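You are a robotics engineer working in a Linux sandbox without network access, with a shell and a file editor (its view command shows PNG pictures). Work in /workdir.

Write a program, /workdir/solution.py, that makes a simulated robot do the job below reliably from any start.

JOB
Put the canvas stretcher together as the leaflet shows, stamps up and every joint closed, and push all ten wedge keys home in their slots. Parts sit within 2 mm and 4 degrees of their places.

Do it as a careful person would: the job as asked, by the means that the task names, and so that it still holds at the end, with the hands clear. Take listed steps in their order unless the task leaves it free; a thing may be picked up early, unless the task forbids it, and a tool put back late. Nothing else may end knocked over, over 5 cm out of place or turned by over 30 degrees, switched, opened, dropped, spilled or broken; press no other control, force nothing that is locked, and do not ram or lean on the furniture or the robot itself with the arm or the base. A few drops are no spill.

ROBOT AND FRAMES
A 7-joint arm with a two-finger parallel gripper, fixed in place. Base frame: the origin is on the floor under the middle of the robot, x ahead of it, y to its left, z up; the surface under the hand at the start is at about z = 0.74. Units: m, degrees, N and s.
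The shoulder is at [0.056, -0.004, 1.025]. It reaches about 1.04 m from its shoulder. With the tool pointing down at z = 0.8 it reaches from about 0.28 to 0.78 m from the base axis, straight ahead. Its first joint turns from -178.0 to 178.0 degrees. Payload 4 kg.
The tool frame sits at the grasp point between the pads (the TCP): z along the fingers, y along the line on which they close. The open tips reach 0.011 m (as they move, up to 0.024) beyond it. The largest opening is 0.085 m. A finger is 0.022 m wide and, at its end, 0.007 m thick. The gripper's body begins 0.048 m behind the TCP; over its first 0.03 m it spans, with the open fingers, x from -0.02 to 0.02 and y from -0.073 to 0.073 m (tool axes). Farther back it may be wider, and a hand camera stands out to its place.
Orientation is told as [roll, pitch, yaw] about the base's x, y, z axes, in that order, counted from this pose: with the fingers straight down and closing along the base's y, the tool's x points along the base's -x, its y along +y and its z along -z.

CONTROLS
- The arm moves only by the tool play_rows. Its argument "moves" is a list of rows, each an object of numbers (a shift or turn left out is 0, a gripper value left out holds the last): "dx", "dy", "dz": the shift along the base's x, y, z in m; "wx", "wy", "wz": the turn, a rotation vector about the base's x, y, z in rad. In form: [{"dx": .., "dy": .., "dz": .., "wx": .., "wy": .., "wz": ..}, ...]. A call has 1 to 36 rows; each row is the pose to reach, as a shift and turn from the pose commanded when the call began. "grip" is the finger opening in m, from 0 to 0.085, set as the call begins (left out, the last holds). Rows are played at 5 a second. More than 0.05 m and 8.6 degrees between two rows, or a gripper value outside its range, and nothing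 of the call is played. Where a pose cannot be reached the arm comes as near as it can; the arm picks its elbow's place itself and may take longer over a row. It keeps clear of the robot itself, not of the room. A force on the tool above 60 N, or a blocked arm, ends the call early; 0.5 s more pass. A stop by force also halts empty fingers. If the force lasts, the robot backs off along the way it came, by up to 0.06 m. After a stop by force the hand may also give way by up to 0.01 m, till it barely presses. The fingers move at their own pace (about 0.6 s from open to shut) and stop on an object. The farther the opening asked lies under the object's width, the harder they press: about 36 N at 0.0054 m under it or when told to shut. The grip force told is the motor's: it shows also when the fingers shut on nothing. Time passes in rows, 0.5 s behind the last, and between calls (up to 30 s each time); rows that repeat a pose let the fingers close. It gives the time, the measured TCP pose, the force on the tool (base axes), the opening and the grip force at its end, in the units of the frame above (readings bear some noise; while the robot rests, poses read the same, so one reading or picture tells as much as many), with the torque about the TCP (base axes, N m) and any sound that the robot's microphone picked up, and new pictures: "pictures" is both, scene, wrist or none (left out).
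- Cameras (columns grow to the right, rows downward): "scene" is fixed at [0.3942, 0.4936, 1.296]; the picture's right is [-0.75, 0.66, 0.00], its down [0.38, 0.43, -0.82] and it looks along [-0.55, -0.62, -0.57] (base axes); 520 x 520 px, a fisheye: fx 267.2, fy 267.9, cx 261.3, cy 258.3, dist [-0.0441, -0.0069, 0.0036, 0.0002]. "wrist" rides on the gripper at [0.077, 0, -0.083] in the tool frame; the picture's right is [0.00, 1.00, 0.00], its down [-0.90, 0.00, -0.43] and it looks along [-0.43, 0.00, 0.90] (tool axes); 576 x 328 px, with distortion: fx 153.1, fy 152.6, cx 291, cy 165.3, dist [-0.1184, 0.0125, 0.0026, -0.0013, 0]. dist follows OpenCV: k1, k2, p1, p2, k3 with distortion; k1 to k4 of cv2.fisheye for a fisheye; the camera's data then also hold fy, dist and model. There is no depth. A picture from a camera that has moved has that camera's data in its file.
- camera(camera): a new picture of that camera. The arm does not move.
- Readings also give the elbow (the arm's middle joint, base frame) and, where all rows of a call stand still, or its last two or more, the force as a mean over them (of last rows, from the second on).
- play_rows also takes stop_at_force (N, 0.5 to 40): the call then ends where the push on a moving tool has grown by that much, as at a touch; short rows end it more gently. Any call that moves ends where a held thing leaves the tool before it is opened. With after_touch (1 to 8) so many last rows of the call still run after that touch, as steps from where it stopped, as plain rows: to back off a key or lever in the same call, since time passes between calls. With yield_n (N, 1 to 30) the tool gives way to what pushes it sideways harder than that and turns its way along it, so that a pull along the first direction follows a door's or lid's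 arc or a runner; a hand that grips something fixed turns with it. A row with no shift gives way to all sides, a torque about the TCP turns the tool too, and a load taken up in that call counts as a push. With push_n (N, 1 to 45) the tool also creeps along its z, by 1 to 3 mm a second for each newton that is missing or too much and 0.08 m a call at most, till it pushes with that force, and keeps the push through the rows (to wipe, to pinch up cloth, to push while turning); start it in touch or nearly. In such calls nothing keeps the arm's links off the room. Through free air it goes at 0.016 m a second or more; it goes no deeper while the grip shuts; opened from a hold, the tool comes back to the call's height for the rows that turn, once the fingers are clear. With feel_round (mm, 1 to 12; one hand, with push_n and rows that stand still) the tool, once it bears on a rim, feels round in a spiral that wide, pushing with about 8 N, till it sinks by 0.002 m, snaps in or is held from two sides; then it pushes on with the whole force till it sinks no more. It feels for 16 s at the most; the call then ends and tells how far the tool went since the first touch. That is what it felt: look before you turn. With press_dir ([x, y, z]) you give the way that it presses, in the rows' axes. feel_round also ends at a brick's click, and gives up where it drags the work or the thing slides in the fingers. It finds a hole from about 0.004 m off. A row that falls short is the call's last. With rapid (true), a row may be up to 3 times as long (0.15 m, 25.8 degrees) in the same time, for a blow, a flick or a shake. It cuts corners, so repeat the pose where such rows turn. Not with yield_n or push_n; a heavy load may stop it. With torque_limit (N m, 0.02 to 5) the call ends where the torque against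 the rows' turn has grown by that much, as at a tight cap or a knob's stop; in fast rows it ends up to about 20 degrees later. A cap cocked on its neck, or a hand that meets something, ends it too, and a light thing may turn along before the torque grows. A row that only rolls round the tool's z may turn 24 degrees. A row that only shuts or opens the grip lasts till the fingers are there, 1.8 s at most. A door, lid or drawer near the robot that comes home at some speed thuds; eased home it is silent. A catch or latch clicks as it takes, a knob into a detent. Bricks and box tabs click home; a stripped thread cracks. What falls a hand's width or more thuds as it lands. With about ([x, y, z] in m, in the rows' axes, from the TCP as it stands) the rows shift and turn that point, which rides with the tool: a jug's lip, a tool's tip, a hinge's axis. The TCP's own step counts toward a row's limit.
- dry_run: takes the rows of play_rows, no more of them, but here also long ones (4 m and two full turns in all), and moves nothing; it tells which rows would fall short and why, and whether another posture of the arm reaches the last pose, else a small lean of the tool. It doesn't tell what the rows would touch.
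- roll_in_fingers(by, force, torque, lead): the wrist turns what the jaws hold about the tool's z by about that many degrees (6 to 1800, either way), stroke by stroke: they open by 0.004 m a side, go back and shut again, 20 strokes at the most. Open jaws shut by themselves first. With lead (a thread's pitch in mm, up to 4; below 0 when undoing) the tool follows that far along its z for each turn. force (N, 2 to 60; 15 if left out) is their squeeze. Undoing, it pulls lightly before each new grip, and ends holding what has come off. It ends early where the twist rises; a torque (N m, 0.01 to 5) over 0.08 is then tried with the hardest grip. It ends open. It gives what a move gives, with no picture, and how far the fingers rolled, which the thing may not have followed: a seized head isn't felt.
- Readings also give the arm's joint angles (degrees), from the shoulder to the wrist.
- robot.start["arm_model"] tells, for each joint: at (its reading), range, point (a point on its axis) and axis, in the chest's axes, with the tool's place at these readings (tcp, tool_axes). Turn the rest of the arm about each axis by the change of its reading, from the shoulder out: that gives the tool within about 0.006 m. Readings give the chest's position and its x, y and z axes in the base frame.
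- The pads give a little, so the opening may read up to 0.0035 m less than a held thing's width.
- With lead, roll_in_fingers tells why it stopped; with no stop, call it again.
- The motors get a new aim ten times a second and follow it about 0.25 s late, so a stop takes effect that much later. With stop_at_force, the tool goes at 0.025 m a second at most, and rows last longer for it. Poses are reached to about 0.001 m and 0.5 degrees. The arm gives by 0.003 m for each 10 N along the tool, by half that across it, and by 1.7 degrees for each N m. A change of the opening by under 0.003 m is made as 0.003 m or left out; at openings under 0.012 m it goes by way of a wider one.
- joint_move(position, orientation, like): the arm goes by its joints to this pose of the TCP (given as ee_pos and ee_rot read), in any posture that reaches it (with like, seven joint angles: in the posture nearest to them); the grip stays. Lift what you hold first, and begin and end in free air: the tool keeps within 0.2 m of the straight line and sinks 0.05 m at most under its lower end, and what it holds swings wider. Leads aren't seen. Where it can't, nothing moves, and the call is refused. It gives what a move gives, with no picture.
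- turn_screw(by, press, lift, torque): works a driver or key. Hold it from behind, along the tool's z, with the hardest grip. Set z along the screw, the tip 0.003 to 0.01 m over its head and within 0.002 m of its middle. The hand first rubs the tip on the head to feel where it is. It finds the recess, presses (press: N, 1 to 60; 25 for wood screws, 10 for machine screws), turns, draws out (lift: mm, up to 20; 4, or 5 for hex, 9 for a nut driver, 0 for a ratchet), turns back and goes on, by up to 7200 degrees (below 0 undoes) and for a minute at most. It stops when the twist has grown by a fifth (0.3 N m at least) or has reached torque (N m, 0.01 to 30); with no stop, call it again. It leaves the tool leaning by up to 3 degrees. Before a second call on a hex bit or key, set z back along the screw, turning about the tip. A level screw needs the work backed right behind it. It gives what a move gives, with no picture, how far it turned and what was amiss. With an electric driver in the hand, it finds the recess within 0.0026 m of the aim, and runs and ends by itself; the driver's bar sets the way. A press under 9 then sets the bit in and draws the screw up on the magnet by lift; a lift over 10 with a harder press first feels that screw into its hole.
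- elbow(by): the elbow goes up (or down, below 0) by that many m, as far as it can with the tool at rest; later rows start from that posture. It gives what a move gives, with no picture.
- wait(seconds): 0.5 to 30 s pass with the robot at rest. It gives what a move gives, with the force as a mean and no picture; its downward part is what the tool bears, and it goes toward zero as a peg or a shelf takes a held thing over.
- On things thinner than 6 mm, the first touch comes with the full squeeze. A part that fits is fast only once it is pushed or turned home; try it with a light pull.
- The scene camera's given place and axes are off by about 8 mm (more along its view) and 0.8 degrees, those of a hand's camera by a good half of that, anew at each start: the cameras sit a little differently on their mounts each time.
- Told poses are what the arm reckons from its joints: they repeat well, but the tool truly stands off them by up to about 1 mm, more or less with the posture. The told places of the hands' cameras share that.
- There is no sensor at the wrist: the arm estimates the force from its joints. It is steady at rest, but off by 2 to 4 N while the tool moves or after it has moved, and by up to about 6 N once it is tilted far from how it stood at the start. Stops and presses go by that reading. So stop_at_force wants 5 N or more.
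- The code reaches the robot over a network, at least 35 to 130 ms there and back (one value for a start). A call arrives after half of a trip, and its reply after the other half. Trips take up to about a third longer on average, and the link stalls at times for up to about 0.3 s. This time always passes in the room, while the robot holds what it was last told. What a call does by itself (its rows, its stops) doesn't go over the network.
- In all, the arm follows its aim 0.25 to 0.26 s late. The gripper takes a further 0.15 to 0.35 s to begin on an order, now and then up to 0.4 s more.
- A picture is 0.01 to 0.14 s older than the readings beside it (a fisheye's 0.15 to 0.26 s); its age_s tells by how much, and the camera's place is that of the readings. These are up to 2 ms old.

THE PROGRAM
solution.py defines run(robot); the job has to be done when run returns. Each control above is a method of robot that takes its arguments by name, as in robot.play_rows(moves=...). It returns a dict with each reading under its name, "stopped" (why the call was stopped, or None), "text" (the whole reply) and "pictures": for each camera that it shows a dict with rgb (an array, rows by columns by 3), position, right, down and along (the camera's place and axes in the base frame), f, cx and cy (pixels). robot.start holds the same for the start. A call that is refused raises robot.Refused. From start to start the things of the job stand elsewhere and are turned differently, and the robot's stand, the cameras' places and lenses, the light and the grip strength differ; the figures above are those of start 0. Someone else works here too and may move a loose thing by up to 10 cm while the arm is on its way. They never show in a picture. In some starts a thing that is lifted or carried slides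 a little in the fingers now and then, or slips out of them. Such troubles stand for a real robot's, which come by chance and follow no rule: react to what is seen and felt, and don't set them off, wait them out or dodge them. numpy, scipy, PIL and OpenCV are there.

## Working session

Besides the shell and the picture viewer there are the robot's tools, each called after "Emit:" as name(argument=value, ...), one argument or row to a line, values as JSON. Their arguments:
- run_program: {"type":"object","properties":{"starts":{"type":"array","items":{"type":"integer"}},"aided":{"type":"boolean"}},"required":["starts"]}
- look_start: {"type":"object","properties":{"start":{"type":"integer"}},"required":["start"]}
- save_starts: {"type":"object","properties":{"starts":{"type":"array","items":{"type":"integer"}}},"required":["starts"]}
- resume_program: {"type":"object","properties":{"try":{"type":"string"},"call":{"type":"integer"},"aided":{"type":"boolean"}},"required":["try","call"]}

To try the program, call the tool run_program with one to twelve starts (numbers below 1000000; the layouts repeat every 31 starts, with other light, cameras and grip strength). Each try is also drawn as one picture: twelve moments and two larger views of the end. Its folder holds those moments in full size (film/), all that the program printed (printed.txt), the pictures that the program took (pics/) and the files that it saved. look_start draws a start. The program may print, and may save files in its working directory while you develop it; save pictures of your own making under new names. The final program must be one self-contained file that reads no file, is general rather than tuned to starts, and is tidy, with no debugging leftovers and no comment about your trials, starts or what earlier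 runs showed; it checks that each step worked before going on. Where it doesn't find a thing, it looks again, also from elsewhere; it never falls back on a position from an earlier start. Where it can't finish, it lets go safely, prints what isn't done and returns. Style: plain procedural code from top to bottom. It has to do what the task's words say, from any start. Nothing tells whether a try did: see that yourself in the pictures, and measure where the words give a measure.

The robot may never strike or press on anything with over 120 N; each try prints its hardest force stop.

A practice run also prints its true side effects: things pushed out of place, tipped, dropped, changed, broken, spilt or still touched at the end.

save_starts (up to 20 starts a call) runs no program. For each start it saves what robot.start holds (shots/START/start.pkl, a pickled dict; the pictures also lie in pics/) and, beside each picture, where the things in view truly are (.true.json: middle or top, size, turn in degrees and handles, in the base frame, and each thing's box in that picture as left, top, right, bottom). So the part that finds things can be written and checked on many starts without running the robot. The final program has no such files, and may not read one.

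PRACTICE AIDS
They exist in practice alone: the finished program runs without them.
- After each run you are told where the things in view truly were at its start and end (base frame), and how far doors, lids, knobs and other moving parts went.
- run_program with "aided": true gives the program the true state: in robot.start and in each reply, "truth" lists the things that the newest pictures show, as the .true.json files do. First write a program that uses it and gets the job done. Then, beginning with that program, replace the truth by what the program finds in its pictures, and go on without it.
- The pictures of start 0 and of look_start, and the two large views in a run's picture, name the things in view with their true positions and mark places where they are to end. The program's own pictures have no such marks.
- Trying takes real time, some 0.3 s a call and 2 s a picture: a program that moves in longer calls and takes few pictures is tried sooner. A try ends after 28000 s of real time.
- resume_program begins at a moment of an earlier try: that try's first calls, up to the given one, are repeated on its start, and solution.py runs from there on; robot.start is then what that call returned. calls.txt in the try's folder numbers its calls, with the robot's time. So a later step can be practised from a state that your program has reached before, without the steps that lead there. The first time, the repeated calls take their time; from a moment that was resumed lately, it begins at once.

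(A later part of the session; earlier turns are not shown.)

```bash
cd /workdir && awk '/^(19[3-9]|2[01][0-9]) [0-9]/{s=$0; sub(/shift</,"",s); sub(/<close_frame/,"",s); print substr(s,1,175)}' runs/029_start44/log.txt | cut -d' ' -f1,3- ; grep -A1 "^217 " runs/029_start44/log.txt | tail -1 | sed 's/w\[[^]]*\]-\?[0-9]*\/[0-9]* \?//g'; echo; awk '/^(60[0-9]|61[0-2]) /{s=$0; sub(/shift</,"",s); print substr(s,1,190)}' runs/029_start34/log.txt | cut -d' ' -f1,3-
```

```text
194 move<grasp_bar<take_for_sliding d=[-1.4, -2.3, -16.5] [0.3137, -0.1353, 0.7879] [0.2, -6.8, -135.3] F[-1.3, -1.5, 1.4] op0.0515 [-36, 30, -19, 132, 38, 26, 28]  
195 feel<grasp_bar<take_for_sliding d=[-1.1, -1.5, -22.4] [0.3125, -0.1368, 0.7654] [0.2, -6.8, -135.2] F[-1.2, -1.1, 1.3] op0.0515 [-32, 33, -14, 133, 43, 21, 23]  
196 grip<grasp_bar<take_for_sliding d=[0.0, 0.0, 0.0] [0.3126, -0.1368, 0.7655] [0.2, -6.8, -135.2] F[-1.8, -1.1, 1.0] op0.04 [-32, 33, -14, 133, 43, 21, 24]  
197 take_for_sliding<g d=[-0.0, 0.1, -1.1] [0.3131, -0.1367, 0.7654] [0.1, -7.1, -135.2] F[-1.7, -0.9, 4.0] op0.04 [-32, 34, -14, 133, 42, 21, 23]  
198 slide_to<find_way_in d=[4.6, -2.8, 0.0] [0.3167, -0.1393, 0.7652] [-0.1, -7.0, -135.2] F[-3.6, -1.5, 4.3] op0.04 [-33, 34, -15, 132, 42, 22, 24]  
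199 find_way_in<g d=[1.9, -1.0, 0.0] [0.3187, -0.1402, 0.7651] [-0.1, -6.7, -134.8] F[-4.1, -0.2, 5.9] op0.04 [-34, 34, -15, 132, 42, 22, 25]  
200 find_way_in<g d=[1.2, -1.6, 0.0] [0.3211, -0.1419, 0.7652] [-0.1, -6.7, -135.2] F[-3.3, 0.2, 4.9] op0.04 [-34, 34, -16, 131, 41, 23, 25]  
201 find_way_in<g d=[0.9, -1.9, 0.0] [0.322, -0.1442, 0.7652] [0.0, -6.8, -135.0] F[-1.5, -0.1, 3.0] op0.04 [-34, 34, -16, 131, 42, 23, 26]  
202 find_way_in<g d=[1.6, -1.2, 0.0] [0.3227, -0.1446, 0.765] [0.0, -6.8, -135.0] F[-3.9, -0.8, 3.5] op0.04 [-34, 34, -16, 131, 41, 23, 26]  
203 find_way_in<g d=[1.4, -1.4, 0.0] [0.3242, -0.1463, 0.765] [0.0, -6.9, -135.1] F[-4.6, 0.3, 5.1] op0.04 [-34, 34, -16, 130, 41, 23, 26]  
204 find_way_in<g d=[1.4, -1.4, 0.0] [0.3253, -0.1476, 0.7651] [0.1, -6.9, -135.0] F[-3.0, -0.2, 5.4] op0.04 [-34, 35, -16, 130, 41, 23, 26]  
205 slide_to<find_way_in d=[8.9, -6.5, 0.0] [0.3349, -0.1549, 0.7645] [0.0, -7.0, -135.0] F[-3.7, -1.1, 2.7] op0.04 [-36, 35, -17, 128, 40, 25, 28]  
206 find_way_in<g d=[1.5, -1.4, 0.0] [0.336, -0.1561, 0.7644] [-0.1, -6.9, -135.0] F[-3.6, 0.4, 2.9] op0.04 [-36, 36, -17, 128, 40, 25, 28]  
207 find_way_in<g d=[1.5, -1.3, 0.0] [0.3376, -0.1576, 0.7647] [-0.1, -6.9, -135.0] F[-5.3, -0.3, 2.5] op0.04 [-36, 36, -17, 127, 40, 26, 28]  
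208 find_way_in<g d=[1.4, -1.4, 0.0] [0.3394, -0.1595, 0.7646] [0.0, -6.9, -135.0] F[-2.8, -0.9, 2.5] op0.04 [-36, 36, -17, 127, 40, 26, 29]  
209 find_way_in<g d=[1.4, -1.4, 0.0] [0.34, -0.1601, 0.7646] [-0.1, -6.9, -135.0] F[-4.6, -0.4, 2.4] op0.04 [-36, 36, -17, 127, 40, 26, 29]  
210 find_way_in<g d=[1.4, -1.4, 0.0] [0.3417, -0.1619, 0.7648] [0.0, -6.9, -135.0] F[-5.4, -0.9, 1.3] op0.04 [-37, 36, -17, 126, 40, 26, 29]  
211 find_way_in<g d=[1.4, -1.4, 0.0] [0.3431, -0.1631, 0.7645] [0.0, -6.9, -135.0] F[-4.6, -1.2, 2.9] op0.04 [-37, 36, -17, 126, 40, 26, 30]  
212 feel<press d=[14.1, -14.2, 0.0] [0.3463, -0.1665, 0.7646] [-0.1, -6.9, -134.5] F[-4.1, -1.1, 1.5] op0.04 [-37, 36, -18, 125, 40, 27, 31] stopped in row 3: the force 
213 press<g d=[-0.0, -0.0, -0.8] [0.3461, -0.1662, 0.7646] [-0.2, -6.9, -134.7] F[-4.7, -0.5, 4.2] op0.04 [-37, 36, -18, 125, 39, 27, 31]  
214 feel<press d=[10.8, -10.8, 0.0] [0.3468, -0.1674, 0.7646] [-0.2, -6.9, -134.3] F[-3.1, 0.2, 0.7] op0.04 [-38, 36, -18, 125, 39, 27, 31] stopped in row 2: the force o
215 press<g d=[-0.0, -0.0, -0.8] [0.3467, -0.1673, 0.7647] [0.2, -6.9, -134.4] F[-5.7, 0.4, 6.7] op0.04 [-37, 36, -18, 125, 40, 27, 31]  
216 feel<press d=[9.9, -9.9, 0.0] [0.3472, -0.1679, 0.7645] [-0.3, -6.9, -134.0] F[-4.5, -0.4, 2.5] op0.04 [-38, 37, -18, 125, 39, 27, 32] stopped in row 2: the force on
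217 press<g d=[-0.0, -0.0, -0.8] [0.3472, -0.1678, 0.7644] [-0.2, -7.0, -134.1] F[-5.4, -0.3, 6.9] op0.04 [-37, 37, -18, 125, 39, 27, 31]  
218 slide_to<g d=[-33.2, 33.2, 0.0] [0.3176, -0.1354, 0.764] [0.6, -6.2, -135.9] F[1.0, -2.4, 7.2] op0.04 [-32, 34, -13, 133, 42, 20, 23]  
219 grip<let_go<g d=[0.0, 0.0, 0.0] [0.3177, -0.135, 0.764] [0.5, -6.2, -135.9] F[-1.4, -0.3, 1.5] op0.0496 [-32, 34, -14, 133, 42, 20, 23]  
   T s[0.499, -0.166, 0.75]-45/0 s[0.279, -0.387, 0.75]135/0 c[0.39, -0.276, 0.75]135/0 l[0.315, -0.201, 0.75]47/0 l[0.46, -0.346, 0.75]-135/0

600 rise<look_at<see_key d=[0.0, 0.0, 3.0] [0.4314, -0.39, 0.8151] [0.0, -0.3, -128.8] F[-0.2, -1.6, 0.2] op0.0265 [-51, 45, -8, 84, 7, 50, 91]  
601 travel<look_at<see_key<set_key d=[-400.3, -315.5, 14.8] [0.0312, -0.7053, 0.8293] [0.1, 17.5, 165.5] F[0.5, -0.5, 2.0] op0.0265 [-100, 66, -3, 36, -14, 76, 88]  
602 picture<look_at<see_key<set_key<g
603 travel<grasp_key<set_key<g d=[98.5, -26.2, -24.3] [0.1312, -0.7313, 0.8048] [0.0, 9.0, 71.4] F[-0.6, -1.2, 1.3] op0.0323 [-75, 67, 25, 38, -21, 68, -17]  
604 move<grasp_key<set_key d=[-2.4, -2.8, -16.8] [0.1283, -0.7345, 0.789] [-0.1, 9.0, 70.8] F[-0.6, -1.5, 1.1] op0.0323 [-76, 69, 25, 38, -21, 67, -18]  
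605 feel<grasp_key<set_key d=[-0.2, -1.8, -15.3] [0.1276, -0.7367, 0.774] [-0.1, 9.0, 70.8] F[-0.1, -1.6, 3.6] op0.0323 [-76, 70, 25, 37, -22, 66, -18]  
606 grip<grasp_key<set_key<g d=[0.0, 0.0, 0.0] [0.1273, -0.7375, 0.7795] [-0.2, 9.0, 70.9] F[0.8, -1.2, 2.8] op0.0 [-76, 70, 25, 37, -21, 67, -17] stopped in row 1: the force on the to
607 grip<let_go<grasp_key<set_key d=[0.0, 0.0, 0.0] [0.1277, -0.7383, 0.7795] [0.0, 9.3, 70.8] F[-0.6, -1.4, 1.2] op0.0321 [-76, 70, 25, 37, -21, 66, -18]  
608 let_go<grasp_key<set_key d=[1.6, 4.6, 30.0] [0.1286, -0.7334, 0.81] [0.0, 9.3, 70.8] F[0.7, -1.8, 0.8] op0.0321 [-75, 67, 25, 38, -21, 69, -18]  
609 rise<let_go<grasp_key d=[0.0, 0.0, 5.0] [0.129, -0.7334, 0.8149] [0.0, 9.3, 70.8] F[0.6, -1.7, 0.0] op0.0321 [-76, 67, 25, 37, -21, 69, -18]  
610 travel<look_at<see_key<set_key d=[-6.8, 78.6, 2.1] [0.1224, -0.6548, 0.8173] [-0.1, 0.3, 95.6] F[0.1, -1.9, 1.3] op0.0321 [-77, 59, 18, 51, -17, 70, 9]  
611 picture<look_at<see_key<set_key<g
612 travel<grasp_key<set_key<g d=[-22.5, -69.8, -12.3] [0.0993, -0.7248, 0.805] [-0.1, 18.2, 159.5] F[0.8, -1.4, 1.4] op0.058 [-95, 68, -4, 37, -14, 70, 78]  
```

```bash
cd /workdir && wc -l src/*.py && cat src/a_head.py src/c_motion.py
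```

```text
  154 src/a_head.py
  405 src/b_vision.py
  246 src/c_motion.py
  668 src/d_job.py
  455 src/e_keys.py
   55 src/f_run.py
   36 src/z_debug.py
 2019 total
"""Put the canvas stretcher together in the corner of the fence and push its ten keys home.

A pose in the table's plane is (x, y, angle in rad). The bench frame has its origin in the
fence's inner corner, x along the fence's long arm and y away from the robot. A bar's own x runs
along it and its slots open to its -y side; a key's own x points to its tip.
"""
import cv2
import numpy as np
from scipy.ndimage import map_coordinates
from scipy.optimize import least_squares
from scipy.spatial.transform import Rotation

TABLE, FENCE_TOP, BAR_TOP, TENON_TOP, REST_TOP = 0.740, 0.750, 0.760, 0.753, 0.7487
TABLE_X, TABLE_Y = (-0.52, 0.87), (-0.365, 0.32)
FENCE_LONG, FENCE_SHORT, FENCE_WIDTH = 0.315, 0.205, 0.024
LENGTH = {'long': 0.350, 'short': 0.240, 'cross': 0.196, 'key': 0.048}
WIDTH = {'long': 0.040, 'short': 0.040, 'cross': 0.030, 'key': 0.022}
BODY, ARROW = 0.160, -0.0133
KEY_TIP, KEY_THICK, KEY_DEPTH, KEY_GRIP, KEY_RELEASE = 0.012, 0.005, 0.0203, 0.015, 0.026
REST, CARRY, PLAIN = (0.024, 0.052), 0.797, (0.0, 0.0, -KEY_GRIP)
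CARRYING_OFFSETS = (0, 0.02, -0.02, 0.04, -0.04, 0.06, -0.06)
FENCED = ('far', 'left')
QUARTER = np.pi / 2
PLACES = {'far': (0.175, -0.02, 0.0), 'left': (0.02, -0.12, QUARTER), 'right': (0.33, -0.12, -QUARTER),
          'middle': (0.175, -0.12, QUARTER), 'near': (0.175, -0.22, np.pi)}
LOWER, UPPER = 0.0040, 0.0110
SLOTS = [('far', -0.107, LOWER), ('far', 0.043, LOWER), ('far', 0.107, LOWER),
         ('near', -0.107, LOWER), ('near', 0.043, LOWER), ('near', 0.107, LOWER),
         ('left', -0.052, UPPER), ('left', 0.052, UPPER), ('right', -0.052, UPPER), ('right', 0.052, UPPER)]

SHOULDER = np.array([0.058, 0.0, 1.025])
UPPER_ARM, FOREARM, HAND = 0.4208, 0.3143, 0.3095
CAMERA = np.array([0.077, 0.0, -0.083])
DOWN = np.diag([1.0, -1.0, -1.0])
UP = np.array([0.0, 0.0, 1.0])

BRIGHT = np.array([0.0, 1.0, 0.0])
ORANGE = np.array([2.0, 0.0, -1.0])
BLUISH = np.array([-1.0, 0.0, 1.0])
REDDISH = np.array([1.0, -1.0, 0.0])
YELLOWISH = np.array([0.0, 2.0, -1.0])

now = {}
world = {}


# ---------------------------------------------------------------- plane geometry

def wrap(angle):
    return (angle + np.pi) % (2 * np.pi) - np.pi


def unit(angle):
    return np.array([np.cos(angle), np.sin(angle), 0.0])


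def apart(a, b):
    return np.hypot(a[0] - b[0], a[1] - b[1])


def put(pose, points):
    """Points given in a pose's own frame, in the outer frame. A third coordinate stays as it is."""
    points = np.array(points, float)
    c, s = np.cos(pose[2]), np.sin(pose[2])
    x, y = points[..., 0].copy(), points[..., 1].copy()
    points[..., 0], points[..., 1] = pose[0] + c * x - s * y, pose[1] + s * x + c * y
    return points


def compose(pose, inner):
    return np.array([*put(pose, inner[:2]), wrap(pose[2] + inner[2])])


def inverse(pose):
    return np.array([*put((0, 0, -pose[2]), (-pose[0], -pose[1])), -pose[2]])


def relative(frame, pose):
    return compose(inverse(frame), pose)


def on_bench(pose):
    return compose(world['bench'], pose)


def box_distance(pose, length, width, points):
    """Distance of points from a rectangle, below zero inside it."""
    d = np.abs(put(inverse(pose), points)[..., :2]) - (length / 2, width / 2)
    return np.linalg.norm(np.maximum(d, 0), axis=-1) + np.minimum(d.max(-1), 0)


def part_distance(part, points):
    return box_distance(part['pose'], LENGTH[part['kind']], WIDTH[part['kind']], points)


def other_bars(bar):
    return [other for other in world['bars'] + list(world['placed'].values()) if other is not bar]


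def fence_arms():
    w = FENCE_WIDTH
    return [(on_bench(((FENCE_LONG - w) / 2, w / 2, 0)), FENCE_LONG + w, w), (on_bench((-w / 2, -FENCE_SHORT / 2, 0)), w, FENCE_SHORT)]


def fence_distance(points):
    return np.min([box_distance(*arm, points) for arm in fence_arms()], 0)


def spine(kind, pose):
    """Points along a part's middle line."""
    x = np.linspace(-1, 1, 15) * (LENGTH[kind] - WIDTH[kind] / 2) / 2
    return put(pose, np.stack([x, 0 * x], -1))


def patch(pose, length, width):
    """Points all over a rectangle."""
    return put(pose, [(x, y) for x in np.linspace(-length, length, 2 + int(length / 0.008)) / 2
                      for y in np.linspace(-width, width, 2 + int(width / 0.008)) / 2])


def mouth(slot):
    """The middle of a slot's mouth, facing into the slot."""
    return compose(world['placed'][slot[0]]['pose'], (slot[1], -0.02, QUARTER))


def home_pose(slot):
    return compose(mouth(slot), (KEY_DEPTH - LENGTH['key'] / 2, 0, 0))


def fixtures():
    """What stays where it is, as (pose, length, width, height of the top)."""
    return ([(bar['pose'], LENGTH[bar['kind']], WIDTH[bar['kind']], BAR_TOP) for bar in world['placed'].values()]
            + [(*arm, FENCE_TOP) for arm in fence_arms()] + [(rest, *REST, REST_TOP) for rest in world['rests']]
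            + [(home_pose(slot), LENGTH['key'], WIDTH['key'], TABLE + slot[2] + KEY_THICK) for slot in world['filled']])


def floor_under(pose):
    return max([TABLE] + [top for *box, top in fixtures() if box_distance(*box, pose[:2]) < 0])


def room_for(part, points, floor):
    """Distance of points from all but this part that stands higher than a floor."""
    loose = [(p['pose'], LENGTH[p['kind']], WIDTH[p['kind']], floor_under(p['pose']) + KEY_THICK if p['kind'] == 'key' else BAR_TOP)
             for p in world['bars'] + world['keys'] if p is not part]
    return np.min([box_distance(*box, points) for *box, top in fixtures() + loose if top > floor + 0.001]
                  + [np.ones(len(points))], 0)


def obstacle_distance(points, bar):
    """Distance of points from the other bars and from the keys and their rests."""
    bars = [part_distance(other, points) for other in other_bars(bar)]
    keys = [box_distance(key['pose'], 0.048, 0.046, points) for key in world['keys']]
    rests = [box_distance(pose, *REST, points) for pose in world['rests']]
    return np.min(bars + keys + rests + [np.ones(np.shape(points)[:-1])], 0)


# ---------------------------------------------------------------- the arm

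def tcp():
    return np.array(now['ee_pos'], float)


def tool():
    return Rotation.from_euler('xyz', now['ee_rot'], degrees=True).as_matrix() @ np.diag([-1.0, 1.0, -1.0])


def orient(heading, lean=(0.0, 0.0)):
    """Tool axes with the camera's side at this heading and the fingers leaning (forward, left)."""
    return (Rotation.from_rotvec([0, 0, heading]) * Rotation.from_rotvec([lean[1], -lean[0], 0])).as_matrix() @ DOWN


def heading_and_lean(axes):
    turn = Rotation.from_matrix(axes @ DOWN)
    heading = wrap(2 * np.arctan2(*turn.as_quat()[2:]))
    swing = (Rotation.from_rotvec([0, 0, -heading]) * turn).as_rotvec()
    return heading, np.array([-swing[1], swing[0]])


def azimuth(point):
    return np.arctan2(point[1] - SHOULDER[1], point[0] - SHOULDER[0])


def radius(point):
    return np.hypot(point[0] - SHOULDER[0], point[1] - SHOULDER[1])


def finger_reach(opening):
    """How far the fingertips stand beyond the TCP."""
    return np.sqrt(0.056 ** 2 - (opening / 2 - 0.006) ** 2) - 0.0329


def strain(point, axes):
    """Zero for an easy pose. From about 1 on it is out of reach, awkward or too near the leaflet."""
    wrist = point - HAND * axes[:, 2]
    arm = wrist - SHOULDER
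    span = np.linalg.norm(arm)
    total = max(0, span - 0.70) / 0.026 + max(0, 0.28 - span) / 0.028 + max(0, 0.22 - radius(wrist)) / 0.04
    span = np.clip(span, 0.2, 0.73)
    slope = np.arctan2(arm[2], radius(wrist)) - np.arccos((span ** 2 + FOREARM ** 2 - UPPER_ARM ** 2) / (2 * span * FOREARM))
    out = unit(azimuth(wrist))
    bend = axes[:, 2] @ (np.sin(slope) * out - np.cos(slope) * UP)
    sideways = abs(axes[:, 2] @ np.cross(UP, out))
    total += max(0, 0.25 - (np.hypot(bend, sideways) if bend > 0 else sideways + 2 * bend)) / 0.15
    if 'leaflet' in world:
        left, right, front = world['leaflet']
        hand = np.array([(0.095, 0.04, -0.075), (0.095, -0.04, -0.075), (0, 0.065, -0.05), (0, -0.065, -0.05),
                         (0, 0.05, -0.2), (0, -0.05, -0.2), (0.05, 0, -0.2)]) @ axes.T + point
        x, y, z = put(inverse(world['bench']), hand).T
        gap = np.max([left - x, x - right, front + 0.45 * (z - TABLE) - y, z - TABLE - 0.27], 0).min()
        total += max(0, 0.015 - gap) / 0.015
    return total


def play(robot, shifts, turns=None, **options):
    turns = np.zeros((len(shifts), 3)) if turns is None else turns
    rows = [dict(zip(('dx', 'dy', 'dz', 'wx', 'wy', 'wz'), map(float, [*d, *w]))) for d, w in zip(shifts, turns)]
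    now.update(robot.play_rows(moves=rows, **options))
    if now['stopped'] and 'stop_at_force' not in options:
        print('  stopped:', now['stopped'])


def shift(robot, by, axes=None, step=0.03, **options):
    """Move in a straight line, and turn a little to the given axes. Tells how far the tool really went."""
    before = tcp()
    turn = np.zeros(3) if axes is None else Rotation.from_matrix(axes @ tool().T).as_rotvec()
    count = int(np.clip(np.ceil(max(np.linalg.norm(by) / step, np.linalg.norm(turn) / 0.08)), 1, 36))
    share = np.arange(1, count + 1)[:, None] / count
    play(robot, share * by, share * turn, **options)
    return tcp() - before


def move(robot, point, axes=None, **options):
    shift(robot, point - tcp(), axes, **options)


def settle(robot, point, axes, within=0.0006):
    for _ in range(3):
        if np.linalg.norm(point - tcp()) < within and Rotation.from_matrix(axes @ tool().T).magnitude() < 0.009:
            return
        move(robot, point, axes)


def grip(robot, opening):
    play(robot, np.zeros((4, 3)), grip=float(opening))


def feel(robot, by, force=5, step=0.008):
    """Move slowly until something resists. Tells whether it did."""
    shift(robot, by, step=step, stop_at_force=force)
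    return bool(now['stopped'])


def route(start, end, clear_of):
    """Points of a way from start to end that stays clear_of in front of the fence and off the robot."""
    corners = [start, end]
    if 'bench' in world:
        a, b = put(inverse(world['bench']), corners)
        if apart(a, b) > 0.12 or clear_of > 0.1:
            corners = [start, *put(world['bench'], [(p[0], min(p[1], -clear_of), p[2]) for p in (a, b)]), end]
    return np.array(corners if len(corners) == 4 else [start, start, end, end])


def travel(robot, point, axes, clear_of=0.06, speed=0.044, about=np.zeros(3), **options):
    """A long move above the things on the table. All turning is done on the middle leg of the way.

    The route is that of the point about, given in the tool's axes."""
    start, start_axes = tcp(), tool()
    (heading, lean), (end_heading, end_lean) = heading_and_lean(start_axes), heading_and_lean(axes)
    swing = wrap(azimuth(point - HAND * axes[:, 2]) - azimuth(start - HAND * start_axes[:, 2]))
    joint = np.radians(now['joint angles'][6])
    turn = min((wrap(end_heading - heading) + k * 2 * np.pi for k in (0, -1, 1)),
               key=lambda t: max(abs(joint + t - swing), 3.3) + 0.01 * abs(t))
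    corners = route(start + start_axes @ about, point + axes @ about, clear_of if abs(turn) > 0.1 else min(clear_of, 0.1))
    nearest = min(radius(corners[0]), radius(corners[3]), 0.33)
    poses = []
    for leg in range(3):
        a, b = corners[leg], corners[leg + 1]
        size = np.linalg.norm(b - a) / speed
        if leg == 1:
            size += max(0.01, np.hypot(turn, np.linalg.norm(end_lean - lean)) / (3.1 * speed) - 0.5 * size)
        for t in np.linspace(0, 1, int(np.ceil(size)) + 1)[1:]:
            done = (0, t, 1)[leg]
            r = orient(heading + turn * done, lean + (end_lean - lean) * done)
            p = a + (b - a) * t
            p = p + unit(azimuth(p)) * max(0, nearest - radius(p))
            poses.append((p - r @ about, r))
    rows, last = [], (start, start_axes)
    for p, r in poses:
        delta = Rotation.from_matrix(r @ last[1].T).as_rotvec()
        count = int(max(1, np.ceil(np.linalg.norm(p - last[0]) / 0.048), np.ceil(np.linalg.norm(delta) / 0.145)))
        rows += [(last[0] + (p - last[0]) * i / count, Rotation.from_rotvec(delta * i / count).as_matrix() @ last[1])
                 for i in range(1, count + 1)]
        last = (p, r)
    origin = (start, start_axes)
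    while rows:
        count = 1
        while count < min(36, len(rows)) and Rotation.from_matrix(rows[count][1] @ origin[1].T).magnitude() < 3.0:
            count += 1
        chunk, rows = rows[:count], rows[count:]
        play(robot, [p - origin[0] for p, _ in chunk],
             [Rotation.from_matrix(r @ origin[1].T).as_rotvec() for _, r in chunk], **options)
        origin = chunk[-1]
        if now['stopped']:
            return False
    return True


def straighten(robot, point, axes):
    """Go by the joints to a high pose, with the elbow up and the wrist not wound round."""
    angles = Rotation.from_matrix(axes @ np.diag([-1.0, 1.0, -1.0])).as_euler('xyz', degrees=True)
    try:
        now.update(robot.joint_move(position=[float(x) for x in point], orientation=[float(x) for x in angles],
                                    like=[float(np.degrees(azimuth(point))), 15, 0, 90, 0, 75, 0]))
    except robot.Refused:
        travel(robot, point, axes)


def rise(robot, height=0.815):
    if tcp()[2] < height - 0.002:
        shift(robot, UP * (height - tcp()[2]))


def push(robot, point, heading, tip_height, start, distance, force):
    """Push at a point with the edge of the shut fingers, from start before it to distance past it at most."""
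    direction = unit(heading)
    options = []
    for turn in (0, np.pi):
        for forward in (0, 0.1, -0.1, 0.2, -0.2):
            axes = orient(heading + turn, (forward, 0))
            tips = np.array([*point[:2], tip_height + 0.011 * abs(forward)]) - direction * (0.011 + start)
            place = tips - finger_reach(0) * axes[:, 2]
            options.append((2 * abs(forward) + strain(place, axes) + wound(place, heading + turn), place, axes))
    _, place, axes = min(options, key=lambda option: option[0])
    rise(robot)
    if not travel(robot, place + UP * (0.805 - place[2]), axes, grip=0.0):
        return recover(robot)
    move(robot, place + UP * (BAR_TOP + 0.005 - tip_height), axes)
    if not feel(robot, place - tcp(), 6):
        feel(robot, direction * (start + distance), force, 0.0015)
        shift(robot, -direction * 0.004)
    rise(robot)


def fingertip_poses(spot, heading):
    """Ways to put the shut fingertips on a spot, as (cost, TCP, tool axes)."""
    options = []
    for lean in (0, 0.15, 0.3, 0.45, 0.6):
        axes = orient(heading, (lean, 0))
        place = spot - axes @ (-0.011 * (lean > 0), 0, finger_reach(0))
        options.append((2 * lean + 2 * strain(place, axes) + wound(place, heading), place, axes))
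    return options


def draw_clear(robot, part, outline, lengths):
    """With the fingertips on a part, draw it to where it has the most room."""
    def openness(way):
        rooms = [np.minimum(0.025, room_for(part, outline + share * way[:2], TABLE)) for share in (0.25, 0.5, 0.75, 1)]
        return (sum(room.min() + room.mean() for room in rooms) / 2 - np.linalg.norm(way) / 10
                - max(0, radius(part['pose'] + way) - 0.7) / 2 + on_table(outline + way[:2]).mean())
    way = max((length * unit(angle) for length in lengths for angle in np.radians(np.arange(0, 360, 15))), key=openness)
    print(f'  drawing the {"key" if part["kind"] == "key" else "bar"} into the open')
    shift(robot, way, step=0.005, push_n=7, press_dir=[0, 0, -1])
    shift(robot, UP * 0.06)
    part['pose'] = part['pose'] + way


def picture(robot):
    return make_view(robot.camera(camera='wrist')['pictures']['wrist'])


def look_at(robot, point, height, headings):
    """Take a picture of a point from about that height, with the camera's side near one of the headings if it can.

    The camera is held a little askew, because an edge along a row of pixels cannot be measured finely."""
    options = []
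    for extra, heading in [(0.02 * i, h + 0.1) for i, h in enumerate(headings)] + [(0.8, azimuth(point))]:
        for forward in (0, 0.15, 0.3, 0.45, 0.6, -0.15):
            for up in (0, 0.04, 0.08):
                axes = orient(heading, (forward, 0))
                place = np.array([*point[:2], BAR_TOP]) - axes[:, 2] * (height + up) - axes @ CAMERA
                cost = extra + 2 * abs(forward) + 4 * up + 2 * strain(place, axes) + wound(place, heading)
                options.append((cost + 50 * max(0, 0.812 - place[2]), place, axes))
    _, place, axes = min(options, key=lambda option: option[0])
    rise(robot)
    if not travel(robot, place, axes):
        recover(robot)
        travel(robot, place, axes)
    return picture(robot)


def wound(point, heading):
    """A small cost for a heading that winds the wrist to near its end."""
    return 0.3 * max(0, abs(wrap(heading - azimuth(point))) - 1.6)


def recover(robot):
    """Get back into an easy posture high over the table."""
    rise(robot, 0.9)
    heading = np.clip(wrap(azimuth(tcp()) - world['bench'][2] - QUARTER), -0.8, 0.8) + world['bench'][2] + QUARTER
    straighten(robot, np.array([SHOULDER[0], SHOULDER[1], 1.0]) + 0.42 * unit(heading), orient(heading))
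```

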